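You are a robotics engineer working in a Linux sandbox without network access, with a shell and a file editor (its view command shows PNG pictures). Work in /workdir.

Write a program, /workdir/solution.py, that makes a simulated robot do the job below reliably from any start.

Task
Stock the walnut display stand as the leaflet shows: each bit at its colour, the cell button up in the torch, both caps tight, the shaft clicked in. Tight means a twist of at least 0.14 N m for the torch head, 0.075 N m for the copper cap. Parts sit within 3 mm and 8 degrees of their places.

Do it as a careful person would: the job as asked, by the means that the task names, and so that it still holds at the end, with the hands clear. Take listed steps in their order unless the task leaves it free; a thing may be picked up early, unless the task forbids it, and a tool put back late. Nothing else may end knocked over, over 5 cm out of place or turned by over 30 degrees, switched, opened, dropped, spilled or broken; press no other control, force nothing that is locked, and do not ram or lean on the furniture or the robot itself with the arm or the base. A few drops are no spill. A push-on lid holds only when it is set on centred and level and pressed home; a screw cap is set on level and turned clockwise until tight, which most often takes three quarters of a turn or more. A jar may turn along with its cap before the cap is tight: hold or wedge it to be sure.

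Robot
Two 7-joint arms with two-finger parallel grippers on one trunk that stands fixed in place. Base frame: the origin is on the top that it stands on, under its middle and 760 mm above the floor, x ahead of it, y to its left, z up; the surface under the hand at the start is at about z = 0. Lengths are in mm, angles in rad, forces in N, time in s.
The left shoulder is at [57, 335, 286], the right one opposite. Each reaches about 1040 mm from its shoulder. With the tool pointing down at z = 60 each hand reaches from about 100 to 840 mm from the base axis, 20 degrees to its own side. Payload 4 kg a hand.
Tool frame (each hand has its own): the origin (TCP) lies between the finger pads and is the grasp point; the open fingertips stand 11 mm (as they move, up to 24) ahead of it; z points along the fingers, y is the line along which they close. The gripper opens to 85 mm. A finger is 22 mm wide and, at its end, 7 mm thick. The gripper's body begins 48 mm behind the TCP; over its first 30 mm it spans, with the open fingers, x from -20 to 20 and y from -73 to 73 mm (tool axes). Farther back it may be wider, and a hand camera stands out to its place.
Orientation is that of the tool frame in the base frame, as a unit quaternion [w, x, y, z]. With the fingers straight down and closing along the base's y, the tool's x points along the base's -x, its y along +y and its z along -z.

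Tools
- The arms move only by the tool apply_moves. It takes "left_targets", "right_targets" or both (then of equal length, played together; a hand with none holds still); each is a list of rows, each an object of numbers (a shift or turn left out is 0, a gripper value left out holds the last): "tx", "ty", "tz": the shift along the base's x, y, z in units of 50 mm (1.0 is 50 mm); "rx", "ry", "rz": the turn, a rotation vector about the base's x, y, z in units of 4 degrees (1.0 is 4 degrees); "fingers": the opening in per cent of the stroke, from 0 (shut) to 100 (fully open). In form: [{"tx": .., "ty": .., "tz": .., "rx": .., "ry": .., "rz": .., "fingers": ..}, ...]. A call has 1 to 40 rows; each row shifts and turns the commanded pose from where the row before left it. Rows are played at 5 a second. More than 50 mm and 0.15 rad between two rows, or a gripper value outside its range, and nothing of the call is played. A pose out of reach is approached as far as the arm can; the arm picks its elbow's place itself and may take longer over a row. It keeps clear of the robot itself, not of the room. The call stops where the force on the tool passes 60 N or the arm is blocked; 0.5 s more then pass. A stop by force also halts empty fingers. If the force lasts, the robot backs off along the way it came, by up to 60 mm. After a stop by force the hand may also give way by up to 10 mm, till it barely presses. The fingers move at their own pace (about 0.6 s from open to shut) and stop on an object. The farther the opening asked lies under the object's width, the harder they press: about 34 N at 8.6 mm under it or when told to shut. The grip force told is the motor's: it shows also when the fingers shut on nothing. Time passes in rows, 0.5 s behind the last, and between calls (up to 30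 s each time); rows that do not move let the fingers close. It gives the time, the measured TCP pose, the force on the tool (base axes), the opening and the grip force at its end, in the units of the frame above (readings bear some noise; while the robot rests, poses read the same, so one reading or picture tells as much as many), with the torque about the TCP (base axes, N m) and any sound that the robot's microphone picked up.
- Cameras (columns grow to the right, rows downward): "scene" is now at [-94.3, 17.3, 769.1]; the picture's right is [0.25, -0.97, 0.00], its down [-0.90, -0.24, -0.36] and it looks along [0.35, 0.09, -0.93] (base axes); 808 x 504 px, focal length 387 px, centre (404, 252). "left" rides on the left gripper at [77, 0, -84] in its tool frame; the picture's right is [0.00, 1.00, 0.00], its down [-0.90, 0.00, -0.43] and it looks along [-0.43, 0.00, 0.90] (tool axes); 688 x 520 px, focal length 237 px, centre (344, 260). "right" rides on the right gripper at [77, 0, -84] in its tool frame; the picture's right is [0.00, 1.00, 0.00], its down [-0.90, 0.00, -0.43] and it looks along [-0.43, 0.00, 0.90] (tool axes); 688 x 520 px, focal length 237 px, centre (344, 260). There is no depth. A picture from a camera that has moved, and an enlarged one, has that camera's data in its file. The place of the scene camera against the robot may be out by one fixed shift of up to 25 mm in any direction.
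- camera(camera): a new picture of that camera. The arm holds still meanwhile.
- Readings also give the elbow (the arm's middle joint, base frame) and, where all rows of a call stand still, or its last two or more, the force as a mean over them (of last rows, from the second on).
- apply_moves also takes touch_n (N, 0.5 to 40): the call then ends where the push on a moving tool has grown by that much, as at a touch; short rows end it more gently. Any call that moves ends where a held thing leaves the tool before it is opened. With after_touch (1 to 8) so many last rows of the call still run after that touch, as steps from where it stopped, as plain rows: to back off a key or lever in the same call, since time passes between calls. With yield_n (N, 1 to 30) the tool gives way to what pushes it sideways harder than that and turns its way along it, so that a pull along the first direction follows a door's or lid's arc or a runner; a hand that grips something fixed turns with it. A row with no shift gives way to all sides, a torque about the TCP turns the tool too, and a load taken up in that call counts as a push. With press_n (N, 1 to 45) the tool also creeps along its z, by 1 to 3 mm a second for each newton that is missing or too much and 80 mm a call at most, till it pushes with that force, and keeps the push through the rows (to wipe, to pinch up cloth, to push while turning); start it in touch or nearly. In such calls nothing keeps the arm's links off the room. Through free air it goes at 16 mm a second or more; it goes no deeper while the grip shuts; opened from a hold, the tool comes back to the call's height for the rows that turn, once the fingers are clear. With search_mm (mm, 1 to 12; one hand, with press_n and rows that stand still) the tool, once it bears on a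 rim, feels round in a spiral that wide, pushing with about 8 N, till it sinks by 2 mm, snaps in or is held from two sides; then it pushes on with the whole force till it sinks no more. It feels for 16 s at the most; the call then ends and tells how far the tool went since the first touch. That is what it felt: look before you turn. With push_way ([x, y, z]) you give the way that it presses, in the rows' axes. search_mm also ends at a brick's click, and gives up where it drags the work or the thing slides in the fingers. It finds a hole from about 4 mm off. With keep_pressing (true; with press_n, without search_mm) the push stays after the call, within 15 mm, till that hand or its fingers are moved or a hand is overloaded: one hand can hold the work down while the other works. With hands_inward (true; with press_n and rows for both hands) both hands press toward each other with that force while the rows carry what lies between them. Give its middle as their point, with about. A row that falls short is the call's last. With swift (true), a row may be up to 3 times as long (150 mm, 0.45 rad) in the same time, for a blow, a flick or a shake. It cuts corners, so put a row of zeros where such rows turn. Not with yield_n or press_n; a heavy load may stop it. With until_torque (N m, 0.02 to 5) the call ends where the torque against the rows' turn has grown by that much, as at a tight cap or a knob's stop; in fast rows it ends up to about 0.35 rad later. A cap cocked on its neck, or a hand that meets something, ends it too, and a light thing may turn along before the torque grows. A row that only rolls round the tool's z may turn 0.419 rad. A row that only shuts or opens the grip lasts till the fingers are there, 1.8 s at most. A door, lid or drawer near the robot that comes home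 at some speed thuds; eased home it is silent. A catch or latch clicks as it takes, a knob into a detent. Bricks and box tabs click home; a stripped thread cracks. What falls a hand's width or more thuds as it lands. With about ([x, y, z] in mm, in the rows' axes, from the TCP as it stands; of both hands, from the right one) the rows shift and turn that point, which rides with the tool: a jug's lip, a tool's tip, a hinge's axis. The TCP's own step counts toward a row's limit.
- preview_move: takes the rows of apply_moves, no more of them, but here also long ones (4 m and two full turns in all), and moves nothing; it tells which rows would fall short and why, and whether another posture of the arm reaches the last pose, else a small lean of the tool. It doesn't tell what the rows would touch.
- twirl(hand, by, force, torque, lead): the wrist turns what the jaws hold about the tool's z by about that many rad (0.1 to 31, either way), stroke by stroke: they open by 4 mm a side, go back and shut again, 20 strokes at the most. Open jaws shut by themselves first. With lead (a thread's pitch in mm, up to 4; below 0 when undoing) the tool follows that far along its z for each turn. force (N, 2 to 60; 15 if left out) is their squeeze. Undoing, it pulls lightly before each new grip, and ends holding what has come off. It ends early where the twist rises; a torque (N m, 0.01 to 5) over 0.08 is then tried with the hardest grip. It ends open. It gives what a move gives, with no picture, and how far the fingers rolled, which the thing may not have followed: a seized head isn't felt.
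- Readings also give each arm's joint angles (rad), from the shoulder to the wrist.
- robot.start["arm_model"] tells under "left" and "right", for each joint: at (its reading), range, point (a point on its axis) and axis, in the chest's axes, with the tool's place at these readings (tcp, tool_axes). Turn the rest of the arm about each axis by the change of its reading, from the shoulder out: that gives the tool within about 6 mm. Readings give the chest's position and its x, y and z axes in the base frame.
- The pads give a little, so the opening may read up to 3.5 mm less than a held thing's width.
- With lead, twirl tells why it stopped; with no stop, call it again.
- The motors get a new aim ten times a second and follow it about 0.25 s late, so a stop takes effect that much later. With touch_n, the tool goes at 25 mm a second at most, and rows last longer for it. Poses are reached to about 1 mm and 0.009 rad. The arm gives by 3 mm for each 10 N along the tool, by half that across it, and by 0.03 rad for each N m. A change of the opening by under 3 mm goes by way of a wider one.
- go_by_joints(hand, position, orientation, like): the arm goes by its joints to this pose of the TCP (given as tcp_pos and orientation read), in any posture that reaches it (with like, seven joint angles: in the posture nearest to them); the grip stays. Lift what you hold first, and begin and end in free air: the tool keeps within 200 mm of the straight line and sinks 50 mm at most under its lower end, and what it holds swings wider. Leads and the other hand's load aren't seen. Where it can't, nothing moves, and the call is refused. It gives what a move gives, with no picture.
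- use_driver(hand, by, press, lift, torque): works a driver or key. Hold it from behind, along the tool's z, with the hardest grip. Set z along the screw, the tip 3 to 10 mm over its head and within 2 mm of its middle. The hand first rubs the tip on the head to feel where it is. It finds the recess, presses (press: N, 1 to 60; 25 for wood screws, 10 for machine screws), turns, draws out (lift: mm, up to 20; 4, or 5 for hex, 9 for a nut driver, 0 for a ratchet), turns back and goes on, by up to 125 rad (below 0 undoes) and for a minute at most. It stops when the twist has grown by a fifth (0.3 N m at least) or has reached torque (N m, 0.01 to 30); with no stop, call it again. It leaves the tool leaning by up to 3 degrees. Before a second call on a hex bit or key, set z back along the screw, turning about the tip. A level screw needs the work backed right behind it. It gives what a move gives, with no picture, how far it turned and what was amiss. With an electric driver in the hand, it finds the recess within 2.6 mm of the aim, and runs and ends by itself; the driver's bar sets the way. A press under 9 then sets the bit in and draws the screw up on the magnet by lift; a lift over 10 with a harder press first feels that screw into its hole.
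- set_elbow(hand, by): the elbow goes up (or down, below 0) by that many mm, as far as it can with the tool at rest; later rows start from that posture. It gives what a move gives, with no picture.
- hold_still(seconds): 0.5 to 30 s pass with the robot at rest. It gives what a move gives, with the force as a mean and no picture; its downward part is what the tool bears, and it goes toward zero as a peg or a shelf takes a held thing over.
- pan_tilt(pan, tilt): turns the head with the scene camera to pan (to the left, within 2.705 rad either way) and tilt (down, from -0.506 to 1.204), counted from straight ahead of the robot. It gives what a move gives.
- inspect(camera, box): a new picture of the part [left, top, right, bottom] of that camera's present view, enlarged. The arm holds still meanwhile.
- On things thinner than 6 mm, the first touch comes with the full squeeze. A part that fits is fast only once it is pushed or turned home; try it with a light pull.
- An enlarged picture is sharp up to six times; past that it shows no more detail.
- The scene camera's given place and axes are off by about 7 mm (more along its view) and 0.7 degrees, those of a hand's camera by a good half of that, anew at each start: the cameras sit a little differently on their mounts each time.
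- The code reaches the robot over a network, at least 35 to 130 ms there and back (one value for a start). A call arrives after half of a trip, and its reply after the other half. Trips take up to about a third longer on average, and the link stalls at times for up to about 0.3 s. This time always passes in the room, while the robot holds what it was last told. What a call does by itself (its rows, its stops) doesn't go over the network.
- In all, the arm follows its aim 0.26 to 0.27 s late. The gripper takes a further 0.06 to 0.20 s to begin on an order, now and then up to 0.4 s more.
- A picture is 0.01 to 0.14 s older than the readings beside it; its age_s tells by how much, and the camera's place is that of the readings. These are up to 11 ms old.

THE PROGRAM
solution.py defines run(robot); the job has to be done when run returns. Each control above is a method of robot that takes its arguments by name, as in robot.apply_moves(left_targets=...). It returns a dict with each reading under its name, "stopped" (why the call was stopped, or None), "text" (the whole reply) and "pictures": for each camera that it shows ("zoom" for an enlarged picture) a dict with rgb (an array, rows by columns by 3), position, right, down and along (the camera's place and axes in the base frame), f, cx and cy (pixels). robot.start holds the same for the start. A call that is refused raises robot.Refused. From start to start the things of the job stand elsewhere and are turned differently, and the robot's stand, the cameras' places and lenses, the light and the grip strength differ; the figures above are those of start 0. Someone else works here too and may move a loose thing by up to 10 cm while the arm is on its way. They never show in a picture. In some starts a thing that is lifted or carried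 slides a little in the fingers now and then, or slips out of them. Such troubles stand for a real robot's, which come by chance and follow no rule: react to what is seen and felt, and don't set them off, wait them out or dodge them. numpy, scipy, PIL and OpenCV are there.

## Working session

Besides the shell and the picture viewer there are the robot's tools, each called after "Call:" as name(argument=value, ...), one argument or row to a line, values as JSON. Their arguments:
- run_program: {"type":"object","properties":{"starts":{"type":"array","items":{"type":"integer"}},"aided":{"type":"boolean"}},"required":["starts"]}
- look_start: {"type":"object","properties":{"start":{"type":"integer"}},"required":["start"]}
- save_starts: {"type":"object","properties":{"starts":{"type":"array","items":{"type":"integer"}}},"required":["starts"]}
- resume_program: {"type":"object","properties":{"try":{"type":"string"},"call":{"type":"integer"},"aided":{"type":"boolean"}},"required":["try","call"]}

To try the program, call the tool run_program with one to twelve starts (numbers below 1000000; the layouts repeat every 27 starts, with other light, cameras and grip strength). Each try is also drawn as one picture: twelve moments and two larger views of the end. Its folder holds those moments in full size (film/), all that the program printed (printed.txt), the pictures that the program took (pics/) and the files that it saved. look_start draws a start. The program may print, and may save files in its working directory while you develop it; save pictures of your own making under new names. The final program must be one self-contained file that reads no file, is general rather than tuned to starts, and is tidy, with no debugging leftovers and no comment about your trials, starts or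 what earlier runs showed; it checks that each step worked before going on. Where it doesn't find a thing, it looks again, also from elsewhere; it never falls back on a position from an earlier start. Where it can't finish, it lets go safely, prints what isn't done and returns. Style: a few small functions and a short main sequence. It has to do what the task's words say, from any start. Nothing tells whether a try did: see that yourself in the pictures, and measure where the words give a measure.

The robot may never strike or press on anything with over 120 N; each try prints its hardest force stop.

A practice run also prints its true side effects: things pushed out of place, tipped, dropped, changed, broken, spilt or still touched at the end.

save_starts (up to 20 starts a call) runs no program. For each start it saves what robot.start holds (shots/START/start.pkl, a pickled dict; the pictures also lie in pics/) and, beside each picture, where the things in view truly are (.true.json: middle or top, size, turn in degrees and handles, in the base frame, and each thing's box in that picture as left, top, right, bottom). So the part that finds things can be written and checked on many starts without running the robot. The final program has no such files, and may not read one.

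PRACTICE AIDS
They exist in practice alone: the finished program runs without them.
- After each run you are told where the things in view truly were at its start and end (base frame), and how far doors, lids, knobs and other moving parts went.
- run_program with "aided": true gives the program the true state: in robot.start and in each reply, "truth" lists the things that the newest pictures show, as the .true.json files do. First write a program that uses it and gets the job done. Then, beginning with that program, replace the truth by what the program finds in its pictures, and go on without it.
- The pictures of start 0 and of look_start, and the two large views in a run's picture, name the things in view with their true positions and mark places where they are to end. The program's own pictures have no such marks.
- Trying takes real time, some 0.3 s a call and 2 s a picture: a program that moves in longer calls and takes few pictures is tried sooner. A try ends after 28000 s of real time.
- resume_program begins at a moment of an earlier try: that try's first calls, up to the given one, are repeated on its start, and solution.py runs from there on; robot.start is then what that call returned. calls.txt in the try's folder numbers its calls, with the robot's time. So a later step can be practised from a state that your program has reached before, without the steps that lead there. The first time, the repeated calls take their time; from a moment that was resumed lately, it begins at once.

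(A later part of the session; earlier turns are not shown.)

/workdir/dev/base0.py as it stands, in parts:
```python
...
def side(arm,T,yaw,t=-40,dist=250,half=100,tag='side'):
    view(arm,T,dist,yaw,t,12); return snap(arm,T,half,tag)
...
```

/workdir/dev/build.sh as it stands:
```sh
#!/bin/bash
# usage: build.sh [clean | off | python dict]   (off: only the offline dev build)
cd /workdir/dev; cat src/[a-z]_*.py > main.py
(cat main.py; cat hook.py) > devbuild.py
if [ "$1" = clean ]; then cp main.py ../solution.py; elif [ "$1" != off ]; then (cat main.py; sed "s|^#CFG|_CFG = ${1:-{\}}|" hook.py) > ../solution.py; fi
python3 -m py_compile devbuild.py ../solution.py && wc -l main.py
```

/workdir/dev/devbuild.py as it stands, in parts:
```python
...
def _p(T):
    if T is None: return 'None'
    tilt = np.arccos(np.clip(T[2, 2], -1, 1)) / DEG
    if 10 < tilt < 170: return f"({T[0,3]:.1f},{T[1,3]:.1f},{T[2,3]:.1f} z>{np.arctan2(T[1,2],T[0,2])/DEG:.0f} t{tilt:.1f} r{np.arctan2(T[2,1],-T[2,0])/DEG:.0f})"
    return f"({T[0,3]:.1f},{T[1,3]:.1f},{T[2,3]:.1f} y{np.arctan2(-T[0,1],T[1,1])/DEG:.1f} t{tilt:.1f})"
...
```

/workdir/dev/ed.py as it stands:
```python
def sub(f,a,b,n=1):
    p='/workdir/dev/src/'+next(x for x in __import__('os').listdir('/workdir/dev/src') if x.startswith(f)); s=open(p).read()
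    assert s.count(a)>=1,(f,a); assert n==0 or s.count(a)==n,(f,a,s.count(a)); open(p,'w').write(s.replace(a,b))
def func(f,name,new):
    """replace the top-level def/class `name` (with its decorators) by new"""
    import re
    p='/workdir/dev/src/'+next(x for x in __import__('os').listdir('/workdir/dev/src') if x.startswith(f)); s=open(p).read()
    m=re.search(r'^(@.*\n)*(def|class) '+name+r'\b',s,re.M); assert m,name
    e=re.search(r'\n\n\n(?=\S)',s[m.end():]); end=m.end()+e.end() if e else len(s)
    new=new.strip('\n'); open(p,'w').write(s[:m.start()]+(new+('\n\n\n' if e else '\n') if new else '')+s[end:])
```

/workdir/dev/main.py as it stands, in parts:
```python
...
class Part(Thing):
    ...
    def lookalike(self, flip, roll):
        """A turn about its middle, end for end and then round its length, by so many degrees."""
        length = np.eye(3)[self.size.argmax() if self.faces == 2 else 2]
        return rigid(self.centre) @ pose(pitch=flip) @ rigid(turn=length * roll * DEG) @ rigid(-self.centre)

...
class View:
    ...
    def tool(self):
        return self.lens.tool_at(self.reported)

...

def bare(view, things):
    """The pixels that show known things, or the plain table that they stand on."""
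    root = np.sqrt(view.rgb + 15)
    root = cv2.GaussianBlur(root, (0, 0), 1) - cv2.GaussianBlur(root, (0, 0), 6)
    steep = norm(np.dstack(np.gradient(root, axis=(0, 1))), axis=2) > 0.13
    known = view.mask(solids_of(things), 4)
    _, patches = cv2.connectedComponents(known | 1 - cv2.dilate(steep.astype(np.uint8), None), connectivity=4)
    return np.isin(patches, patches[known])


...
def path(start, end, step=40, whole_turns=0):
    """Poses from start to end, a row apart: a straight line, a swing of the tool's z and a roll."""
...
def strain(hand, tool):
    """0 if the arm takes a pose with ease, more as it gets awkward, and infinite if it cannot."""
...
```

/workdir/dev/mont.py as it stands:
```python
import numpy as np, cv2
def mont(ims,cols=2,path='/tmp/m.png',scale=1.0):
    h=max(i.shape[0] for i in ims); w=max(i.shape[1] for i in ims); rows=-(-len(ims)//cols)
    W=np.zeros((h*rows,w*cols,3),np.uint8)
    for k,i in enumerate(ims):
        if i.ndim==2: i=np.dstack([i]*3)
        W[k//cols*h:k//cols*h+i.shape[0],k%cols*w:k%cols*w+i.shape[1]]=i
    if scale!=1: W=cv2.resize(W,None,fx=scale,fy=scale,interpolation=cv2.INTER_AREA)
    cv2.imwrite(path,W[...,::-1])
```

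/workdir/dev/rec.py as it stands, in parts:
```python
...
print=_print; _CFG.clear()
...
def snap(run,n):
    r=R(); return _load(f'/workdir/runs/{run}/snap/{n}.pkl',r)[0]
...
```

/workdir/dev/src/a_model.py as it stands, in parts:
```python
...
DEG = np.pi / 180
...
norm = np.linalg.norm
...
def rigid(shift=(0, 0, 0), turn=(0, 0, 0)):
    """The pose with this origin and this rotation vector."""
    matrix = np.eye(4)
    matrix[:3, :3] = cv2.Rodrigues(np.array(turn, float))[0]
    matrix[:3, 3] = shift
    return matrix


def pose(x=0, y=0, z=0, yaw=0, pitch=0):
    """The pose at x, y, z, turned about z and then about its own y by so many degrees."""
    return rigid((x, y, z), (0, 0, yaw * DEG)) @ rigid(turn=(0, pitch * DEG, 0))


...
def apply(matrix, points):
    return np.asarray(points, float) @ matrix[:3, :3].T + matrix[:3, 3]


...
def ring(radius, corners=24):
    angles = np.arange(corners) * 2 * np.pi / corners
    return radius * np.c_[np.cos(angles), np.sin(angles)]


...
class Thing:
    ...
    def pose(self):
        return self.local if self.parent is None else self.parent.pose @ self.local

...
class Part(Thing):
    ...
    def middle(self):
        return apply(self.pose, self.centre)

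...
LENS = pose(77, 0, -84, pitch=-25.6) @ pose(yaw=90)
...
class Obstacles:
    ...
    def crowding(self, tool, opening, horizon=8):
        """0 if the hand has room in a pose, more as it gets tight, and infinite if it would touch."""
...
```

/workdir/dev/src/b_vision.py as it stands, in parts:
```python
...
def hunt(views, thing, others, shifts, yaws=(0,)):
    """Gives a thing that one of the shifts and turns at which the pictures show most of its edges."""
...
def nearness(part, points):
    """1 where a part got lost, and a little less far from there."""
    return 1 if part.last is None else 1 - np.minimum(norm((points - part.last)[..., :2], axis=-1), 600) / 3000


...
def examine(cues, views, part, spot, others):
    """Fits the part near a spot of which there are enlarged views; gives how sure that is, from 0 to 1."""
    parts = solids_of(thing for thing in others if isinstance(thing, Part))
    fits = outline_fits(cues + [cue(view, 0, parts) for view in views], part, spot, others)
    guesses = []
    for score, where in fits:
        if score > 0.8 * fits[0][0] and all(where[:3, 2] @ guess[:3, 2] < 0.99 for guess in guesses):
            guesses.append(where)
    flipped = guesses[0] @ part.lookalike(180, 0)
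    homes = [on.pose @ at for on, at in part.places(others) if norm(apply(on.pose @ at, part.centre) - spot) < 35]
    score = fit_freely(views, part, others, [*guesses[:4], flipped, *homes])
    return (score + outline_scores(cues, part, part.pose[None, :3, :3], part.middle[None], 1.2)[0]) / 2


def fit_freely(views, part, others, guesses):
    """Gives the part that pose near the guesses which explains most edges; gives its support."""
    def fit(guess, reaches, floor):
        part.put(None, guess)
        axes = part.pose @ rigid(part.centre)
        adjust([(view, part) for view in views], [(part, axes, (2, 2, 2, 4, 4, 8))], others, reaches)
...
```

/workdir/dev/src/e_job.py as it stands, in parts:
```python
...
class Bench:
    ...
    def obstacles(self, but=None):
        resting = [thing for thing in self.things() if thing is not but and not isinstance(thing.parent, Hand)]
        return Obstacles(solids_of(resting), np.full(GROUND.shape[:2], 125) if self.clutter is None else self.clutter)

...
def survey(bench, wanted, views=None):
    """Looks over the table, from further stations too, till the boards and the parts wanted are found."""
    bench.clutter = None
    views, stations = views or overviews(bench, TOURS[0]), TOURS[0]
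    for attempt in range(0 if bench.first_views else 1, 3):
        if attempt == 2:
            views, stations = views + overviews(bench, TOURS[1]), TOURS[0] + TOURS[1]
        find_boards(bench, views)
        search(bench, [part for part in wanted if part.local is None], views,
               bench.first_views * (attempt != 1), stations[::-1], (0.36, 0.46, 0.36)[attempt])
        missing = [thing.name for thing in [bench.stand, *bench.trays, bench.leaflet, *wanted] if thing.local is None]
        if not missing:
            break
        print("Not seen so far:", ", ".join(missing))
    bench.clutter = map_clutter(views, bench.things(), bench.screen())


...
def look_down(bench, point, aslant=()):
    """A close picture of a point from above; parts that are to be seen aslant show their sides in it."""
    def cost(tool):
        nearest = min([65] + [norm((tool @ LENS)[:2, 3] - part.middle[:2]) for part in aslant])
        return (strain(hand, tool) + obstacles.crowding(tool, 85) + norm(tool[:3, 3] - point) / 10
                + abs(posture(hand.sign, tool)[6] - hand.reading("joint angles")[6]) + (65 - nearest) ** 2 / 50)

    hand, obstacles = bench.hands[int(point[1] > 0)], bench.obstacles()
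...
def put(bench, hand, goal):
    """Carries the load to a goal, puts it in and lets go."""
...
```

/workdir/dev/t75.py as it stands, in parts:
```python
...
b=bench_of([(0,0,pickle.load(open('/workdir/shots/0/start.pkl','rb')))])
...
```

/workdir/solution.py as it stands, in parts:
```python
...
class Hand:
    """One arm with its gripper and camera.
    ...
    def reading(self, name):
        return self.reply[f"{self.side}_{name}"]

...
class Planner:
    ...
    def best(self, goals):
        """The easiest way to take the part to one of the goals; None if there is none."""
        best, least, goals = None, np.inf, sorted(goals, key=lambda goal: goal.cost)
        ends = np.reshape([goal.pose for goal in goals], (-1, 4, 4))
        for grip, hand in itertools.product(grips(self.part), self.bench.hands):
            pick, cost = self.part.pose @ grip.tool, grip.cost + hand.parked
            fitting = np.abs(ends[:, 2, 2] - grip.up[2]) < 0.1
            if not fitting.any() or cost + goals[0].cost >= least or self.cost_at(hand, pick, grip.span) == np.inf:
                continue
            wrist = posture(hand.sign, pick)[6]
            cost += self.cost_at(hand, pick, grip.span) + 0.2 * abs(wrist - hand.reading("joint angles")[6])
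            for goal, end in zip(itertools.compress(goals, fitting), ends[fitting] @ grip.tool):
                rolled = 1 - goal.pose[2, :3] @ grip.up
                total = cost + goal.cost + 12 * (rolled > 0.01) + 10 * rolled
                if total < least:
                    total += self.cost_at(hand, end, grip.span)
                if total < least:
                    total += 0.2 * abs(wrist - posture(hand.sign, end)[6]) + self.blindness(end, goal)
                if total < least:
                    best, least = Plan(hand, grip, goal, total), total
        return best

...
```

View /tmp/m.png

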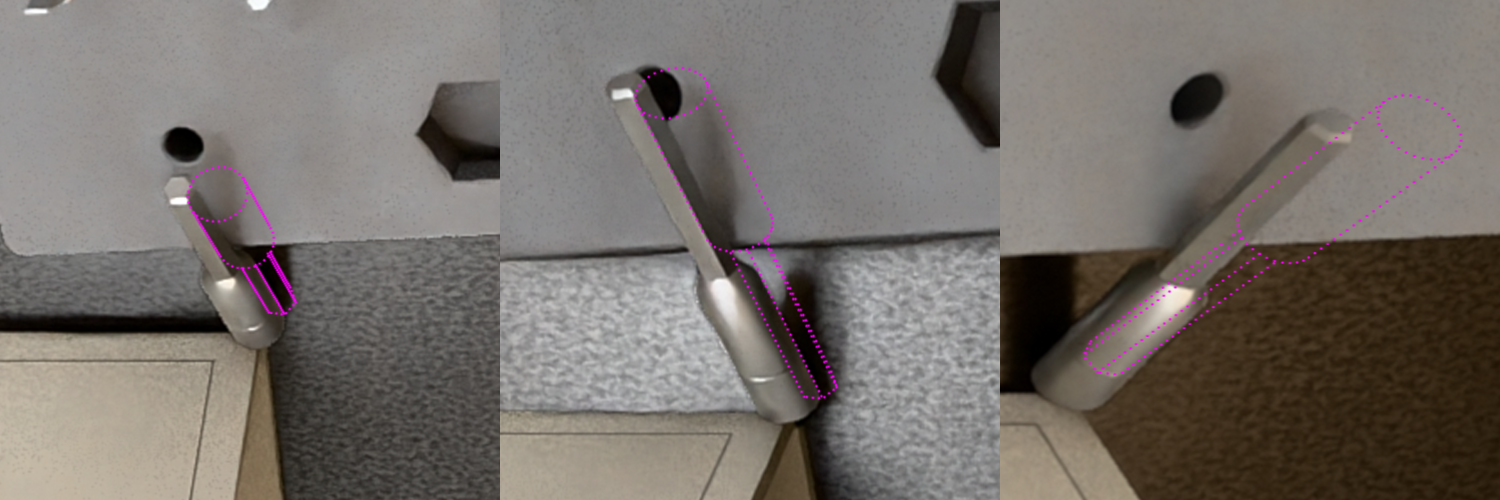

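```bash
cd /workdir/dev; grep -n "def hunt" -A24 src/b_vision.py | cut -d- -f2- | tail -17; python3 - <<'E'
from ed import *
sub('b','''    score = fit_freely(views, part, others, [*guesses[:4], flipped, *homes])
''','''    score = fit_freely(views, part, others, [*guesses[:4], flipped, *homes])
    if score < 0.33 and 0.96 < nearness(part, spot) < 1:    # its shadow may have drawn a lost part's outline aside
        shifts, moved = 1.5 * np.mgrid[-4:5, -4:5, -4:5].reshape(3, -1).T, [part.pose]
        for guess, flip in itertools.product(guesses[:5], (0, 180)):
            part.put(None, guess @ part.lookalike(flip, 0))
            hunt(views, part, others, shifts)
            moved.append(part.pose)
        score = fit_freely(views, part, others, moved)
''')
sub('e','(0.36, 0.46, 0.36)[attempt]','(0.36, 0.46, 0.32)[attempt]')
E
./build.sh off; cat >> t75.py <<'E'
    print([f for f in fs if 275<f<305])
E
timeout 100 python3 t75.py 2>&1 | tail -5
```

```text
            points, directions, is_hole = visible_edges(view, thing, others)
            if len(points):
                _, outward, scale = bearings(view, thing, points, directions)
                pixels = view.project(apply(thing.pose, points)[:, None] + shifts)
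                across = (outward * np.maximum(0.6 * grain * scale, 1)[:, None])[:, None]
                inner, outer = view.sample(view.rgb, pixels - across), view.sample(view.rgb, pixels + across)
                strength = np.maximum(edge_strength(inner, outer, outer.mean(2, keepdims=True), is_hole), 0)
                votes, count = votes + np.sum(strength / (strength + 2), axis=0), count + len(points)
        fits.append((votes.max() / count, rigid(shifts[votes.argmax()]) @ thing.pose))
    thing.put(thing.parent, max(fits, key=lambda fit: fit[0])[1])


def slide(views, thing, others, reaches, spread=20, riders=(), lift=0):
    """Fits a thing that may have shifted and turned a little on the level, or seem lifted; gives its support."""
    centre = apply(thing.pose, thing.solids[0].mean(0))
    turning = spread * 50 / np.ptp(solids_of([thing])[0][:, :2], axis=0).max()
    adjust(list(itertools.product(views, [thing, *riders])),
2203 main.py
[array([352.44, 212.47,  18.31]), array([197.12, 287.73,  55.29]), array([418.7 , 389.93,  62.59])]
0.3040718633391155 0.3886177636102226 (326.0,201.6,31.6 z>8 t116.9 r-151) [353.29 205.66  17.51] 2.678438425064087 then/now 0.10258110579923611 0.256369564518891
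[281, 282, 287, 288, 291, 292, 293, 295, 296, 297, 298, 301]
```

View /tmp/m.png

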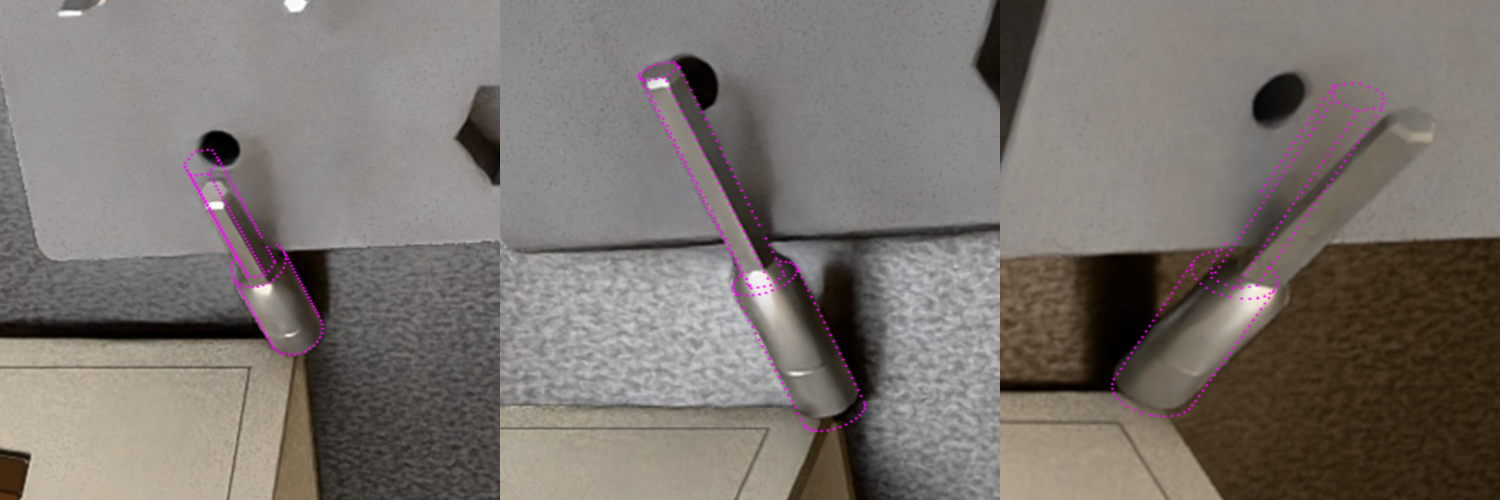

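```bash
cd /workdir/dev; python3 - <<'E'
from ed import *
sub('b','''        shifts, moved = 1.5 * np.mgrid[-4:5, -4:5, -4:5].reshape(3, -1).T, [part.pose]
        for guess, flip in itertools.product(guesses[:5], (0, 180)):
            part.put(None, guess @ part.lookalike(flip, 0))
            hunt(views, part, others, shifts)
            moved.append(part.pose)
        score = fit_freely(views, part, others, moved)
''','''        fit_widely(views, part, others, [guess @ part.lookalike(flip, 0) for guess in guesses[:5] for flip in (0, 180)])
        tilts = [rigid(part.centre, (*tilt, 0)) @ rigid(-part.centre) for tilt in ring(10 * DEG, 8)]
        score = fit_widely(views, part, others, [part.pose @ tilt for tilt in tilts])
''')
sub('b','''def bare(view, things):''','''def fit_widely(views, part, others, guesses):
    """The same from its present pose and from rough guesses, each first shifted to where it finds most edges."""
    shifted = [part.pose]
    for guess in guesses:
        part.put(None, guess)
        hunt(views, part, others, 1.5 * np.mgrid[-4:5, -4:5, -4:5].reshape(3, -1).T)
        shifted.append(part.pose)
    return fit_freely(views, part, others, shifted)


def bare(view, things):''')
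E
./build.sh off; grep -n "def ring\|def rigid" -A5 src/a_model.py | cut -d- -f2-; sed -i '$d' t75.py;  timeout 100 python3 t75.py 2>&1 | tail -5
cat > t77.py <<'E'
# where the camera stands for the bits' picture, over the recorded layouts
from rec import *
import rec as RR, glob, os
class Done(Exception): pass
for d in sorted(glob.glob('/workdir/runs/032_start*')+glob.glob('/workdir/runs/041_start*')):
    run=os.path.basename(d)
    try:
        n=[int(l[1:4]) for l in open(d+'/log.txt') if '===== bit rail' in l][0]; b=snap(run,n)
    except Exception as e: print(run,e); continue
    rail=b.parts[9]; rail.parent,rail.local=rail.holder,pose(*rail.seat); bits=b.parts[10:16]
    def tr(bench,hand,tool,*a):
        print(run[-3:],hand.side[0],np.round(tool[:3,3]),RR._p(tool).split()[1],'near %.0f'%min(norm((tool@LENS)[:2,3]-q.middle[:2]) for q in bits),'strain %.1f crowd %.1f'%(strain(hand,tool),b.obstacles().crowding(tool,85))); raise Done
    RR.travel=tr; RR.make_room=lambda *a:0
    try: RR.look_down(b,apply(rail.tray.pose,(0,-3,30)),aslant=bits)
    except Done: pass
E
timeout 100 python3 t77.py 2>&1 | head -30
```

```text
2210 main.py
32:def rigid(shift=(0, 0, 0), turn=(0, 0, 0)):
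    """The pose with this origin and this rotation vector."""
    matrix = np.eye(4)
    matrix[:3, :3] = cv2.Rodrigues(np.array(turn, float))[0]
    matrix[:3, 3] = shift
    return matrix
-
68:def ring(radius, corners=24):
    angles = np.arange(corners) * 2 * np.pi / corners
    return radius * np.c_[np.cos(angles), np.sin(angles)]


def hexagon(flats):
[array([352.44, 212.47,  18.31]), array([197.12, 287.73,  55.29]), array([418.7 , 389.93,  62.59])]
0.36591346561198124 0.5086028128720261 (329.5,205.7,38.2 z>4 t125.1 r-151) [354.79 207.4   20.37] 3.90472412109375 then/now 0.10903815853100911 0.316484326582514
190 l [352. 236. 170.] y90.0 near 88 strain 0.1 crowd 0.0
191 l [370. 275. 170.] y90.0 near 88 strain 0.0 crowd 0.0
193 l [246. 170. 170.] y-0.0 near 58 strain 1.4 crowd 0.0
194 l [363. 229. 170.] y90.0 near 87 strain 0.0 crowd 0.0
196 l [345. 230. 170.] y90.0 near 89 strain 0.1 crowd 0.0
197 l [355. 276. 170.] y90.0 near 87 strain 0.2 crowd 0.0
198 l [370. 225. 170.] y90.0 near 88 strain 0.0 crowd 0.0
201 l [304. 285. 170.] y120.0 near 120 strain 1.3 crowd 0.0
202 l [348. 230. 170.] y90.0 near 87 strain 0.1 crowd 0.0
203 l [347. 216. 170.] y90.0 near 89 strain 0.1 crowd 0.0
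204 l [348. 234. 170.] y90.0 near 92 strain 0.1 crowd 0.0
207 l [370. 225. 170.] y90.0 near 88 strain 0.0 crowd 0.0
190 l [352. 236. 170.] y90.0 near 88 strain 0.1 crowd 0.0
191 l [379. 297. 170.] y90.0 near 86 strain 0.0 crowd 0.0
193 l [346. 170. 170.] y-90.0 near 92 strain 0.0 crowd 0.0
194 l [363. 229. 170.] y90.0 near 87 strain 0.0 crowd 0.0
198 l [370. 225. 170.] y90.0 near 88 strain 0.0 crowd 0.0
199 l [370. 275. 170.] y90.0 near 88 strain 0.0 crowd 0.0
201 l [304. 285. 170.] y120.0 near 120 strain 1.4 crowd 0.0
202 l [347. 231. 170.] y90.0 near 87 strain 0.1 crowd 0.0
203 l [347. 216. 170.] y90.0 near 88 strain 0.1 crowd 0.0
207 l [370. 225. 170.] y90.0 near 88 strain 0.0 crowd 0.0
```

View /tmp/m.png

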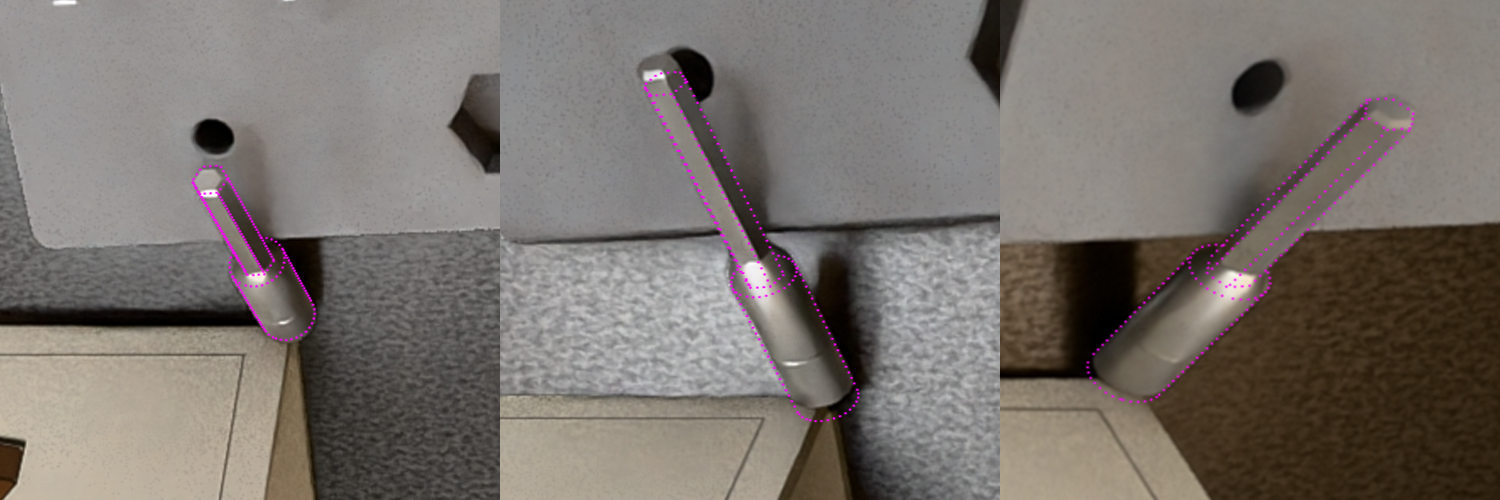

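```bash
cd /workdir/dev; python3 - <<'E'
from ed import *
sub('e','''        nearest = min([65] + [norm((tool @ LENS)[:2, 3] - part.middle[:2]) for part in aslant])
''','''        asides = np.array([norm((tool @ LENS)[:2, 3] - part.middle[:2]) for part in aslant])
''')
sub('e','''hand.reading("joint angles")[6]) + (65 - nearest) ** 2 / 50)
''','''hand.reading("joint angles")[6])
                + np.abs(asides - np.clip(asides, 50, 140)).sum() / 3)
''')
E
./build.sh clean; awk 'length>120' ../solution.py; timeout 100 python3 t77.py 2>&1 | head -30; cp -r src bak/src043; cp ../solution.py bak/solution043.py
cat > t78.py <<'E'
from rec import *
import rec as RR
b=snap('041_start191',238); RR.travel=lambda bench,hand,tool,*a: print(RR._p(tool)); RR.make_room=lambda *a:0
RR.Hand.look=lambda *a:None
RR.look_down(b,b.parts[5].middle)
E
python3 t78.py | tail -3
```

```text
2211 main.py
190 l [252. 236. 170.] y30.0 near 49 strain 2.6 crowd 0.0
191 l [270. 275. 170.] y-0.0 near 58 strain 2.5 crowd 0.0
193 l [246. 170. 170.] y30.0 near 52 strain 1.4 crowd 0.0
194 l [263. 229. 170.] y30.0 near 50 strain 2.1 crowd 0.0
196 l [345. 230. 170.] y60.0 near 50 strain 0.1 crowd 0.0
197 l [255. 276. 170.] y30.0 near 49 strain 3.1 crowd 0.0
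198 l [270. 225. 170.] y-0.0 near 58 strain 1.8 crowd 0.0
201 l [304. 285. 170.] y60.0 near 48 strain 1.3 crowd 0.0
202 l [248. 230. 170.] y30.0 near 50 strain 2.7 crowd 0.0
203 l [247. 216. 170.] y-0.0 near 58 strain 2.4 crowd 0.0
204 l [348. 234. 170.] y60.0 near 52 strain 0.1 crowd 0.0
207 l [270. 225. 170.] y-0.0 near 58 strain 1.8 crowd 0.0
190 l [252. 236. 170.] y30.0 near 49 strain 2.6 crowd 0.0
191 l [279. 297. 170.] y30.0 near 52 strain 2.4 crowd 0.0
193 l [246. 170. 170.] y-150.0 near 52 strain 1.4 crowd 0.0
194 l [263. 229. 170.] y30.0 near 50 strain 2.1 crowd 0.0
198 l [270. 225. 170.] y-0.0 near 58 strain 1.8 crowd 0.0
199 l [270. 275. 170.] y-0.0 near 58 strain 2.5 crowd 0.0
201 l [304. 285. 170.] y60.0 near 48 strain 1.4 crowd 0.0
202 l [247. 231. 170.] y30.0 near 50 strain 2.7 crowd 0.0
203 l [247. 216. 170.] y-0.0 near 58 strain 2.4 crowd 0.0
207 l [270. 225. 170.] y-0.0 near 58 strain 1.8 crowd 0.0
(273.0,-158.4,170.0 y150.0 t180.0)
```

Call:
run_program(
  starts=[225,226,227,228,229,230,231,232,233,234],
  aided=false,
)

```text
start 225: the program ran to its end; ended at 846 s after 417 calls; force stops 0; side effects: none; picture: runs/043_start225/film.png
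truly, at the start (base frame, mm): walnut display stand middle [244.0, -6.0, 16.0], turned -63.0 degrees; torch barrel middle [329.0, -205.0, 41.0], turned -90.0 degrees; driver handle middle [398.0, 244.0, 39.0], turned -17.0 degrees; copper capsule middle [269.0, -301.0, 31.0], turned -90.0 degrees; pocket pen middle [315.0, -277.0, 65.0], turned -90.0 degrees; mini pry bar middle [335.0, -305.0, 55.0], turned -90.0 degrees; purple cell middle [437.0, -284.0, 33.0], turned -4.0 degrees; bit rail middle [210.0, 225.0, 27.0], turned -90.0 degrees; long red bit middle [251.0, 225.0, 30.0], turned -90.0 degrees; long orange bit middle [289.0, 183.0, 30.0], turned -90.0 degrees; long yellow bit middle [289.0, 267.0, 30.0], turned -90.0 degrees; long green bit middle [251.0, 267.0, 30.0], turned -90.0 degrees; long blue bit middle [289.0, 225.0, 30.0], turned -90.0 degrees; long white bit middle [251.0, 183.0, 30.0], turned -90.0 degrees; brass compass middle [217.0, -221.0, 28.0], turned -90.0 degrees; brass token middle [215.0, -292.0, 23.0], turned -90.0 degrees
truly, at the end (base frame, mm): walnut display stand middle [244.0, -6.0, 16.0], turned -63.0 degrees; torch barrel middle [222.0, 98.0, 46.0], turned -66.0 degrees; driver handle middle [245.0, 51.0, 49.0], turned -3.0 degrees; copper capsule middle [269.0, 7.0, 36.0], turned 172.0 degrees; pocket pen middle [291.0, -36.0, 70.0], turned -48.0 degrees; mini pry bar middle [314.0, -82.0, 60.0], turned -63.0 degrees; purple cell middle [222.0, 97.0, 48.0], turned 43.0 degrees; bit rail middle [194.0, 30.0, 34.0], turned -63.0 degrees; long red bit middle [172.0, 78.0, 54.0], turned -168.0 degrees; long orange bit middle [182.0, 59.0, 54.0], turned -92.0 degrees; long yellow bit middle [191.0, 40.0, 54.0], turned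 163.0 degrees; long green bit middle [201.0, 21.0, 54.0], turned -138.0 degrees; long blue bit middle [210.0, 3.0, 54.0], turned 177.0 degrees; long white bit middle [220.0, -15.0, 54.0], turned -123.0 degrees; brass compass middle [242.0, -62.0, 35.0], turned -63.0 degrees; brass token middle [266.0, -111.0, 40.0], turned -63.0 degrees
The stand is stocked.

start 226: the program ran to its end; ended at 793 s after 398 calls; force stops 0; side effects: none; picture: runs/043_start226/film.png
truly, at the start (base frame, mm): walnut display stand middle [237.0, 39.0, 16.0], turned -82.0 degrees; torch barrel middle [348.0, -94.0, 36.0], turned 108.0 degrees; driver handle middle [440.0, 309.0, 39.0], turned 18.0 degrees; copper capsule middle [294.0, -288.0, 26.0], turned -146.0 degrees; pocket pen middle [315.0, -227.0, 65.0], turned -90.0 degrees; mini pry bar middle [335.0, -255.0, 55.0], turned -90.0 degrees; purple cell middle [331.0, -195.0, 38.0], turned -90.0 degrees; bit rail middle [210.0, 275.0, 27.0], turned -90.0 degrees; long red bit middle [251.0, 275.0, 30.0], turned -90.0 degrees; long orange bit middle [289.0, 233.0, 30.0], turned -90.0 degrees; long yellow bit middle [289.0, 317.0, 30.0], turned -90.0 degrees; long green bit middle [251.0, 317.0, 30.0], turned -90.0 degrees; long blue bit middle [289.0, 275.0, 30.0], turned -90.0 degrees; long white bit middle [251.0, 233.0, 30.0], turned -90.0 degrees; brass compass middle [217.0, -171.0, 28.0], turned -90.0 degrees; brass token middle [215.0, -242.0, 23.0], turned -90.0 degrees
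truly, at the end (base frame, mm): walnut display stand middle [237.0, 39.0, 16.0], turned -82.0 degrees; torch barrel middle [250.0, 144.0, 46.0], turned -83.0 degrees; driver handle middle [257.0, 92.0, 49.0], turned -141.0 degrees; copper capsule middle [264.0, 43.0, 36.0], turned -87.0 degrees; pocket pen middle [271.0, -5.0, 70.0], turned -52.0 degrees; mini pry bar middle [277.0, -56.0, 60.0], turned -82.0 degrees; bit rail middle [202.0, 89.0, 34.0], turned -81.0 degrees; long orange bit middle [200.0, 120.0, 54.0], turned -111.0 degrees; long yellow bit middle [204.0, 100.0, 54.0], turned 144.0 degrees; long green bit middle [206.0, 79.0, 54.0], turned -156.0 degrees; long blue bit middle [209.0, 58.0, 54.0], turned 159.0 degrees; long white bit middle [213.0, 37.0, 54.0], turned -141.0 degrees; brass compass middle [217.0, -13.0, 35.0], turned -81.0 degrees; brass token middle [224.0, -68.0, 40.0], turned -82.0 degrees; extension shaft middle [257.0, 92.0, 104.0], turned -80.0 degrees; copper cap middle [264.0, 43.0, 63.0], turned -87.0 degrees
The stand is stocked.

start 227: the program ran to its end; ended at 2035 s after 749 calls; force stops 0; side effects: none; picture: runs/043_start227/film.png
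truly, at the start (base frame, mm): walnut display stand middle [184.0, -23.0, 16.0], turned -101.0 degrees; torch barrel middle [327.0, -247.0, 36.0], turned 30.0 degrees; driver handle middle [416.0, 255.0, 39.0], turned 26.0 degrees; copper capsule middle [219.0, -301.0, 31.0], turned -90.0 degrees; pocket pen middle [265.0, -277.0, 65.0], turned -90.0 degrees; mini pry bar middle [285.0, -305.0, 55.0], turned -90.0 degrees; purple cell middle [373.0, -285.0, 33.0], turned 104.0 degrees; bit rail middle [142.0, 224.0, 27.0], turned -87.0 degrees; long red bit middle [183.0, 227.0, 30.0], turned -87.0 degrees; long orange bit middle [223.0, 187.0, 30.0], turned -87.0 degrees; long yellow bit middle [219.0, 270.0, 30.0], turned -87.0 degrees; long green bit middle [181.0, 268.0, 30.0], turned -87.0 degrees; long blue bit middle [221.0, 228.0, 30.0], turned -87.0 degrees; long white bit middle [185.0, 185.0, 30.0], turned -87.0 degrees; brass compass middle [167.0, -221.0, 28.0], turned -90.0 degrees; torch head middle [223.0, -209.0, 34.0], turned -90.0 degrees
truly, at the end (base frame, mm): walnut display stand middle [184.0, -23.0, 16.0], turned -101.0 degrees; torch barrel middle [230.0, 72.0, 46.0], turned 16.0 degrees; driver handle middle [441.0, 192.0, 14.0], turned 32.0 degrees; copper capsule middle [211.0, -29.0, 36.0], turned -101.0 degrees; pocket pen middle [202.0, -75.0, 70.0], turned -41.0 degrees; mini pry bar middle [192.0, -127.0, 60.0], turned -101.0 degrees; purple cell middle [230.0, 71.0, 48.0], turned 153.0 degrees; bit rail middle [168.0, 36.0, 34.0], turned -101.0 degrees; long red bit middle [180.0, 87.0, 54.0], turned -176.0 degrees; long orange bit middle [176.0, 66.0, 54.0], turned -176.0 degrees; long yellow bit middle [172.0, 46.0,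 54.0], turned -161.0 degrees; long green bit middle [169.0, 25.0, 54.0], turned -161.0 degrees; long blue bit middle [164.0, 5.0, 54.0], turned -161.0 degrees; long white bit middle [161.0, -16.0, 54.0], turned -161.0 degrees; brass compass middle [148.0, -65.0, 35.0], turned -101.0 degrees; brass token middle [137.0, -119.0, 40.0], turned 79.0 degrees
driver handle: the driver handle slipped out of the fingers
driver handle: the driver handle is where no hand can get at it
driver handle: the driver handle is where no hand can get at it
driver handle: the driver handle is where no hand can get at it
driver handle: the driver handle is where no hand can get at it
driver handle: the driver handle is where no hand can get at it
driver handle: the driver handle is where no hand can get at it
driver handle: the driver handle is where no hand can get at it
driver handle: the driver handle is where no hand can get at it
driver handle: the driver handle is where no hand can get at it
driver handle: the driver handle is where no hand can get at it
driver handle: the driver handle is where no hand can get at it
copper cap: the copper cap slipped out of the fingers
Not seen so far: copper cap
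Not seen so far: copper cap
Not seen so far: copper cap
token: the token slipped out of the fingers
Not done: driver handle, copper cap, extension shaft

start 228: the program ran to its end; ended at 942 s after 459 calls; force stops 0; side effects: none; picture: runs/043_start228/film.png
truly, at the start (base frame, mm): walnut display stand middle [190.0, 35.0, 16.0], turned -98.0 degrees; torch barrel middle [387.0, -211.0, 36.0], turned 4.0 degrees; driver handle middle [397.0, 327.0, 39.0], turned 121.0 degrees; copper capsule middle [351.0, -256.0, 26.0], turned -32.0 degrees; pocket pen middle [265.0, -227.0, 65.0], turned -90.0 degrees; mini pry bar middle [285.0, -255.0, 55.0], turned -90.0 degrees; purple cell middle [300.0, -109.0, 33.0], turned -172.0 degrees; bit rail middle [146.0, 282.0, 27.0], turned -87.0 degrees; long red bit middle [187.0, 284.0, 30.0], turned -87.0 degrees; long orange bit middle [227.0, 244.0, 30.0], turned -87.0 degrees; long yellow bit middle [223.0, 328.0, 30.0], turned -87.0 degrees; long green bit middle [185.0, 326.0, 30.0], turned -87.0 degrees; long blue bit middle [225.0, 286.0, 30.0], turned -87.0 degrees; long white bit middle [189.0, 242.0, 30.0], turned -87.0 degrees; brass compass middle [167.0, -171.0, 28.0], turned -90.0 degrees; brass token middle [165.0, -242.0, 23.0], turned -90.0 degrees
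truly, at the end (base frame, mm): walnut display stand middle [190.0, 35.0, 16.0], turned -98.0 degrees; driver handle middle [225.0, 81.0, 49.0], turned 22.0 degrees; pocket pen middle [209.0, -16.0, 70.0], turned -98.0 degrees; mini pry bar middle [203.0, -68.0, 60.0], turned -98.0 degrees; purple cell middle [232.0, 132.0, 48.0], turned -170.0 degrees; bit rail middle [171.0, 93.0, 34.0], turned -98.0 degrees; long white bit middle [166.0, 40.0, 54.0], turned -53.0 degrees; brass compass middle [157.0, -8.0, 35.0], turned -98.0 degrees; brass token middle [149.0, -62.0, 40.0], turned -98.0 degrees; tin lid middle [420.0, -550.0, 57.0], turned -90.0 degrees; steel parts dish middle [310.0, 455.0, 21.0], turned -90.0 degrees; tip-end screw middle [336.0, 640.0, 25.0], turned -103.0 degrees; screw test block middle [230.0, -550.0, 10.0], turned -84.0 degrees; lever-lid tin middle [420.0, -550.0, 29.0], turned -90.0 degrees; magnetic bit handle middle [244.0, -435.0, 11.0], turned 1.0 degrees; cross bit middle [342.0, 664.0, 24.0], turned -103.0 degrees
copper capsule: the copper capsule slipped out of the fingers
The stand is stocked.

start 229: the program ran to its end; ended at 1223 s after 585 calls; force stops 0; side effects: none; picture: runs/043_start229/film.png
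truly, at the start (base frame, mm): walnut display stand middle [269.0, -28.0, 16.0], turned -95.0 degrees; torch barrel middle [372.0, -280.0, 36.0], turned -178.0 degrees; driver handle middle [322.0, 151.0, 39.0], turned 10.0 degrees; copper capsule middle [437.0, -310.0, 26.0], turned 7.0 degrees; pocket pen middle [315.0, -277.0, 65.0], turned -90.0 degrees; mini pry bar middle [335.0, -305.0, 55.0], turned -90.0 degrees; purple cell middle [448.0, -253.0, 33.0], turned -76.0 degrees; bit rail middle [187.0, 227.0, 27.0], turned -87.0 degrees; long red bit middle [228.0, 229.0, 30.0], turned -87.0 degrees; long orange bit middle [268.0, 189.0, 30.0], turned -87.0 degrees; long yellow bit middle [264.0, 273.0, 30.0], turned -87.0 degrees; long green bit middle [226.0, 271.0, 30.0], turned -87.0 degrees; long blue bit middle [266.0, 231.0, 30.0], turned -87.0 degrees; long white bit middle [230.0, 187.0, 30.0], turned -87.0 degrees; brass compass middle [217.0, -221.0, 28.0], turned -90.0 degrees; brass token middle [215.0, -290.0, 23.0], turned -90.0 degrees
truly, at the end (base frame, mm): walnut display stand middle [269.0, -28.0, 16.0], turned -95.0 degrees; torch barrel middle [305.0, 71.0, 46.0], turned -157.0 degrees; driver handle middle [301.0, 20.0, 49.0], turned 85.0 degrees; copper capsule middle [296.0, -30.0, 36.0], turned -40.0 degrees; pocket pen middle [293.0, -78.0, 70.0], turned -50.0 degrees; mini pry bar middle [288.0, -130.0, 60.0], turned -95.0 degrees; purple cell middle [305.0, 71.0, 48.0], turned -55.0 degrees; bit rail middle [246.0, 28.0, 34.0], turned -95.0 degrees; long red bit middle [253.0, 80.0, 54.0], turned -81.0 degrees; long orange bit middle [251.0, 60.0, 54.0], turned 116.0 degrees; long yellow bit middle [249.0, 39.0, 54.0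], turned -110.0 degrees; long green bit middle [247.0, 18.0, 54.0], turned -155.0 degrees; long blue bit middle [246.0, -3.0, 54.0], turned 145.0 degrees; long white bit middle [244.0, -24.0, 54.0], turned -155.0 degrees; brass compass middle [237.0, -73.0, 35.0], turned -95.0 degrees; brass token middle [232.0, -127.0, 40.0], turned -95.0 degrees
bit rail: the bit rail slipped out of the fingers
bit rail: the bit rail could not be put back
The stand is stocked.

start 230: the program ran to its end; ended at 1254 s after 629 calls; force stops 0; side effects: none; picture: runs/043_start230/film.png
truly, at the start (base frame, mm): walnut display stand middle [254.0, -28.0, 16.0], turned -86.0 degrees; torch barrel middle [385.0, -290.0, 36.0], turned 116.0 degrees; driver handle middle [462.0, 277.0, 39.0], turned 82.0 degrees; copper capsule middle [180.0, -354.0, 26.0], turned 79.0 degrees; pocket pen middle [315.0, -277.0, 65.0], turned -90.0 degrees; mini pry bar middle [335.0, -305.0, 55.0], turned -90.0 degrees; purple cell middle [331.0, -245.0, 38.0], turned -90.0 degrees; bit rail middle [187.0, 217.0, 27.0], turned -90.0 degrees; long red bit middle [228.0, 216.0, 30.0], turned -90.0 degrees; long orange bit middle [266.0, 174.0, 30.0], turned -90.0 degrees; long yellow bit middle [266.0, 258.0, 30.0], turned -90.0 degrees; long green bit middle [228.0, 258.0, 30.0], turned -90.0 degrees; long blue bit middle [266.0, 216.0, 30.0], turned -90.0 degrees; long white bit middle [228.0, 174.0, 30.0], turned -90.0 degrees; brass compass middle [217.0, -221.0, 28.0], turned -90.0 degrees; brass token middle [215.0, -292.0, 23.0], turned -90.0 degrees
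truly, at the end (base frame, mm): walnut display stand middle [254.0, -28.0, 16.0], turned -86.0 degrees; torch barrel middle [274.0, 76.0, 46.0], turned 152.0 degrees; driver handle middle [278.0, 24.0, 49.0], turned -80.0 degrees; copper capsule middle [281.0, -26.0, 36.0], turned -30.0 degrees; pocket pen middle [285.0, -74.0, 70.0], turned -55.0 degrees; mini pry bar middle [289.0, -126.0, 60.0], turned -86.0 degrees; purple cell middle [274.0, 75.0, 48.0], turned -63.0 degrees; bit rail middle [223.0, 24.0, 34.0], turned -86.0 degrees; long red bit middle [222.0, 76.0, 54.0], turned -71.0 degrees; long orange bit middle [223.0, 55.0, 54.0], turned 124.0 degrees; long yellow bit middle [225.0, 34.0, 54.0], turned 139.0 degrees; long green bit middle [226.0, 13.0, 54.0], turned -146.0 degrees; long blue bit middle [228.0, -8.0, 54.0], turned 154.0 degrees; long white bit middle [229.0, -29.0, 54.0], turned -146.0 degrees; brass compass middle [231.0, -78.0, 35.0], turned -85.0 degrees; brass token middle [235.0, -134.0, 40.0], turned -86.0 degrees
torch head: the torch head slipped out of the fingers
bit rail: the bit rail slipped out of the fingers
bit rail: the bit rail slipped out of the fingers
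The stand is stocked.

start 231: the program ran to its end; ended at 847 s after 413 calls; force stops 0; side effects: none; picture: runs/043_start231/film.png
truly, at the start (base frame, mm): walnut display stand middle [270.0, -14.0, 16.0], turned -85.0 degrees; torch barrel middle [440.0, -267.0, 36.0], turned 65.0 degrees; driver handle middle [423.0, 253.0, 39.0], turned -43.0 degrees; copper capsule middle [193.0, -340.0, 26.0], turned 93.0 degrees; pocket pen middle [315.0, -277.0, 65.0], turned -90.0 degrees; mini pry bar middle [335.0, -305.0, 55.0], turned -90.0 degrees; purple cell middle [331.0, -245.0, 38.0], turned -90.0 degrees; bit rail middle [188.0, 240.0, 27.0], turned -96.0 degrees; long red bit middle [229.0, 236.0, 30.0], turned -96.0 degrees; long orange bit middle [262.0, 190.0, 30.0], turned -96.0 degrees; long yellow bit middle [271.0, 274.0, 30.0], turned -96.0 degrees; long green bit middle [233.0, 278.0, 30.0], turned -96.0 degrees; long blue bit middle [266.0, 232.0, 30.0], turned -96.0 degrees; long white bit middle [224.0, 194.0, 30.0], turned -96.0 degrees; brass compass middle [217.0, -221.0, 28.0], turned -90.0 degrees; brass token middle [215.0, -292.0, 23.0], turned -90.0 degrees
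truly, at the end (base frame, mm): walnut display stand middle [270.0, -14.0, 16.0], turned -85.0 degrees; torch barrel middle [288.0, 90.0, 46.0], turned 92.0 degrees; driver handle middle [293.0, 39.0, 49.0], turned -144.0 degrees; pocket pen middle [302.0, -59.0, 70.0], turned -55.0 degrees; mini pry bar middle [308.0, -111.0, 60.0], turned -85.0 degrees; purple cell middle [288.0, 90.0, 48.0], turned -90.0 degrees; bit rail middle [238.0, 38.0, 34.0], turned -84.0 degrees; long red bit middle [235.0, 90.0, 54.0], turned 170.0 degrees; long orange bit middle [237.0, 70.0, 54.0], turned -114.0 degrees; long yellow bit middle [239.0, 49.0, 54.0], turned 141.0 degrees; long green bit middle [242.0, 28.0, 54.0], turned -144.0 degrees; long blue bit middle [244.0, 7.0, 54.0], turned 156.0 degrees; long white bit middle [245.0, -14.0, 54.0], turned -145.0 degrees; brass compass middle [247.0, -64.0, 35.0], turned -84.0 degrees; brass token middle [253.0, -120.0, 40.0], turned -85.0 degrees; torch head middle [288.0, 90.0, 89.0], turned -88.0 degrees
The stand is stocked.

start 232: the program ran to its end; ended at 849 s after 406 calls; force stops 0; side effects: none; picture: runs/043_start232/film.png
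truly, at the start (base frame, mm): walnut display stand middle [231.0, 23.0, 16.0], turned -92.0 degrees; torch barrel middle [279.0, -155.0, 41.0], turned -90.0 degrees; driver handle middle [409.0, 295.0, 39.0], turned -13.0 degrees; copper capsule middle [131.0, -364.0, 26.0], turned -55.0 degrees; pocket pen middle [265.0, -227.0, 65.0], turned -90.0 degrees; mini pry bar middle [285.0, -255.0, 55.0], turned -90.0 degrees; purple cell middle [443.0, -214.0, 33.0], turned 72.0 degrees; bit rail middle [160.0, 261.0, 27.0], turned -90.0 degrees; long red bit middle [201.0, 261.0, 30.0], turned -90.0 degrees; long orange bit middle [239.0, 219.0, 30.0], turned -90.0 degrees; long yellow bit middle [239.0, 303.0, 30.0], turned -90.0 degrees; long blue bit middle [239.0, 261.0, 30.0], turned -90.0 degrees; long white bit middle [201.0, 219.0, 30.0], turned -90.0 degrees; brass compass middle [167.0, -171.0, 28.0], turned -90.0 degrees; brass token middle [165.0, -242.0, 23.0], turned -90.0 degrees; torch head middle [223.0, -159.0, 34.0], turned -90.0 degrees
truly, at the end (base frame, mm): walnut display stand middle [231.0, 23.0, 16.0], turned -92.0 degrees; torch barrel middle [263.0, 125.0, 46.0], turned -95.0 degrees; driver handle middle [260.0, 73.0, 49.0], turned 88.0 degrees; copper capsule middle [259.0, 22.0, 36.0], turned 142.0 degrees; pocket pen middle [259.0, -27.0, 70.0], turned -92.0 degrees; mini pry bar middle [255.0, -78.0, 60.0], turned -92.0 degrees; bit rail middle [205.0, 79.0, 34.0], turned -92.0 degrees; long red bit middle [210.0, 131.0, 54.0], turned 177.0 degrees; long orange bit middle [209.0, 110.0, 54.0], turned 118.0 degrees; long yellow bit middle [208.0, 89.0, 54.0], turned 132.0 degrees; long green bit middle [208.0, 69.0, 54.0],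 turned -153.0 degrees; long blue bit middle [207.0, 48.0, 54.0], turned 148.0 degrees; long white bit middle [206.0, 27.0, 54.0], turned -152.0 degrees; brass compass middle [203.0, -24.0, 35.0], turned -92.0 degrees; brass token middle [199.0, -79.0, 40.0], turned -92.0 degrees; torch head middle [263.0, 125.0, 89.0], turned -96.0 degrees
The stand is stocked.

start 233: the program ran to its end; ended at 898 s after 418 calls; force stops 0; side effects: none; picture: runs/043_start233/film.png
truly, at the start (base frame, mm): walnut display stand middle [227.0, 69.0, 16.0], turned -85.0 degrees; torch barrel middle [279.0, -105.0, 41.0], turned -90.0 degrees; driver handle middle [398.0, 360.0, 39.0], turned 100.0 degrees; copper capsule middle [374.0, -214.0, 26.0], turned -153.0 degrees; pocket pen middle [265.0, -177.0, 65.0], turned -90.0 degrees; mini pry bar middle [285.0, -205.0, 55.0], turned -90.0 degrees; purple cell middle [281.0, -145.0, 38.0], turned -90.0 degrees; bit rail middle [165.0, 334.0, 27.0], turned -91.0 degrees; long red bit middle [206.0, 333.0, 30.0], turned -91.0 degrees; long orange bit middle [243.0, 291.0, 30.0], turned -91.0 degrees; long yellow bit middle [244.0, 375.0, 30.0], turned -91.0 degrees; long green bit middle [206.0, 375.0, 30.0], turned -91.0 degrees; long blue bit middle [244.0, 333.0, 30.0], turned -91.0 degrees; long white bit middle [205.0, 291.0, 30.0], turned -91.0 degrees; brass compass middle [167.0, -121.0, 28.0], turned -90.0 degrees; brass token middle [165.0, -192.0, 23.0], turned -90.0 degrees
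truly, at the end (base frame, mm): walnut display stand middle [227.0, 69.0, 16.0], turned -85.0 degrees; torch barrel middle [246.0, 173.0, 46.0], turned -87.0 degrees; driver handle middle [251.0, 121.0, 49.0], turned -85.0 degrees; copper capsule middle [255.0, 71.0, 36.0], turned -151.0 degrees; pocket pen middle [258.0, 24.0, 70.0], turned -86.0 degrees; mini pry bar middle [263.0, -28.0, 60.0], turned -86.0 degrees; bit rail middle [195.0, 121.0, 34.0], turned -85.0 degrees; long red bit middle [193.0, 174.0, 54.0], turned 125.0 degrees; long orange bit middle [195.0, 153.0, 54.0], turned 125.0 degrees; long yellow bit middle [196.0, 132.0, 54.0], turned 140.0 degrees; long green bit middle [198.0, 111.0, 54.0], turned -145.0 degrees; long blue bit middle [200.0, 90.0, 54.0], turned 155.0 degrees; long white bit middle [202.0, 70.0, 54.0], turned 140.0 degrees; brass compass middle [204.0, 20.0, 35.0], turned -85.0 degrees; brass token middle [208.0, -37.0, 40.0], turned -85.0 degrees; torch head middle [246.0, 173.0, 89.0], turned -102.0 degrees
The stand is stocked.

start 234: the program ran to its end; ended at 900 s after 437 calls; force stops 0; side effects: none; picture: runs/043_start234/film.png
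truly, at the start (base frame, mm): walnut display stand middle [262.0, -12.0, 16.0], turned -109.0 degrees; torch barrel middle [329.0, -205.0, 41.0], turned -90.0 degrees; driver handle middle [470.0, 271.0, 39.0], turned -117.0 degrees; copper capsule middle [255.0, -342.0, 26.0], turned 174.0 degrees; pocket pen middle [315.0, -277.0, 65.0], turned -90.0 degrees; mini pry bar middle [335.0, -305.0, 55.0], turned -90.0 degrees; purple cell middle [456.0, -251.0, 33.0], turned -118.0 degrees; bit rail middle [210.0, 225.0, 27.0], turned -90.0 degrees; long red bit middle [251.0, 225.0, 30.0], turned -90.0 degrees; long orange bit middle [289.0, 183.0, 30.0], turned -90.0 degrees; long yellow bit middle [289.0, 267.0, 30.0], turned -90.0 degrees; long blue bit middle [289.0, 225.0, 30.0], turned -90.0 degrees; long white bit middle [251.0, 183.0, 30.0], turned -90.0 degrees; brass compass middle [217.0, -221.0, 28.0], turned -90.0 degrees; brass token middle [215.0, -292.0, 23.0], turned -90.0 degrees; torch head middle [273.0, -209.0, 34.0], turned -90.0 degrees
truly, at the end (base frame, mm): walnut display stand middle [262.0, -12.0, 16.0], turned -109.0 degrees; torch barrel middle [322.0, 75.0, 46.0], turned -112.0 degrees; driver handle middle [305.0, 26.0, 49.0], turned -169.0 degrees; pocket pen middle [275.0, -67.0, 70.0], turned -50.0 degrees; mini pry bar middle [256.0, -115.0, 60.0], turned -109.0 degrees; bit rail middle [255.0, 47.0, 34.0], turned -109.0 degrees; long red bit middle [275.0, 96.0, 54.0], turned -80.0 degrees; long orange bit middle [268.0, 77.0, 54.0], turned 100.0 degrees; long yellow bit middle [261.0, 57.0, 54.0], turned 115.0 degrees; long green bit middle [253.0, 37.0, 54.0], turned 175.0 degrees; long blue bit middle [247.0, 17.0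, 54.0], turned -109.0 degrees; long white bit middle [240.0, -3.0, 54.0], turned -169.0 degrees; brass compass middle [221.0, -48.0, 35.0], turned -109.0 degrees; brass token middle [202.0, -101.0, 40.0], turned -110.0 degrees; torch head middle [322.0, 75.0, 89.0], turned -79.0 degrees; extension shaft middle [305.0, 26.0, 104.0], turned -108.0 degrees
torch head: the torch head is not where it was
The stand is stocked.
```

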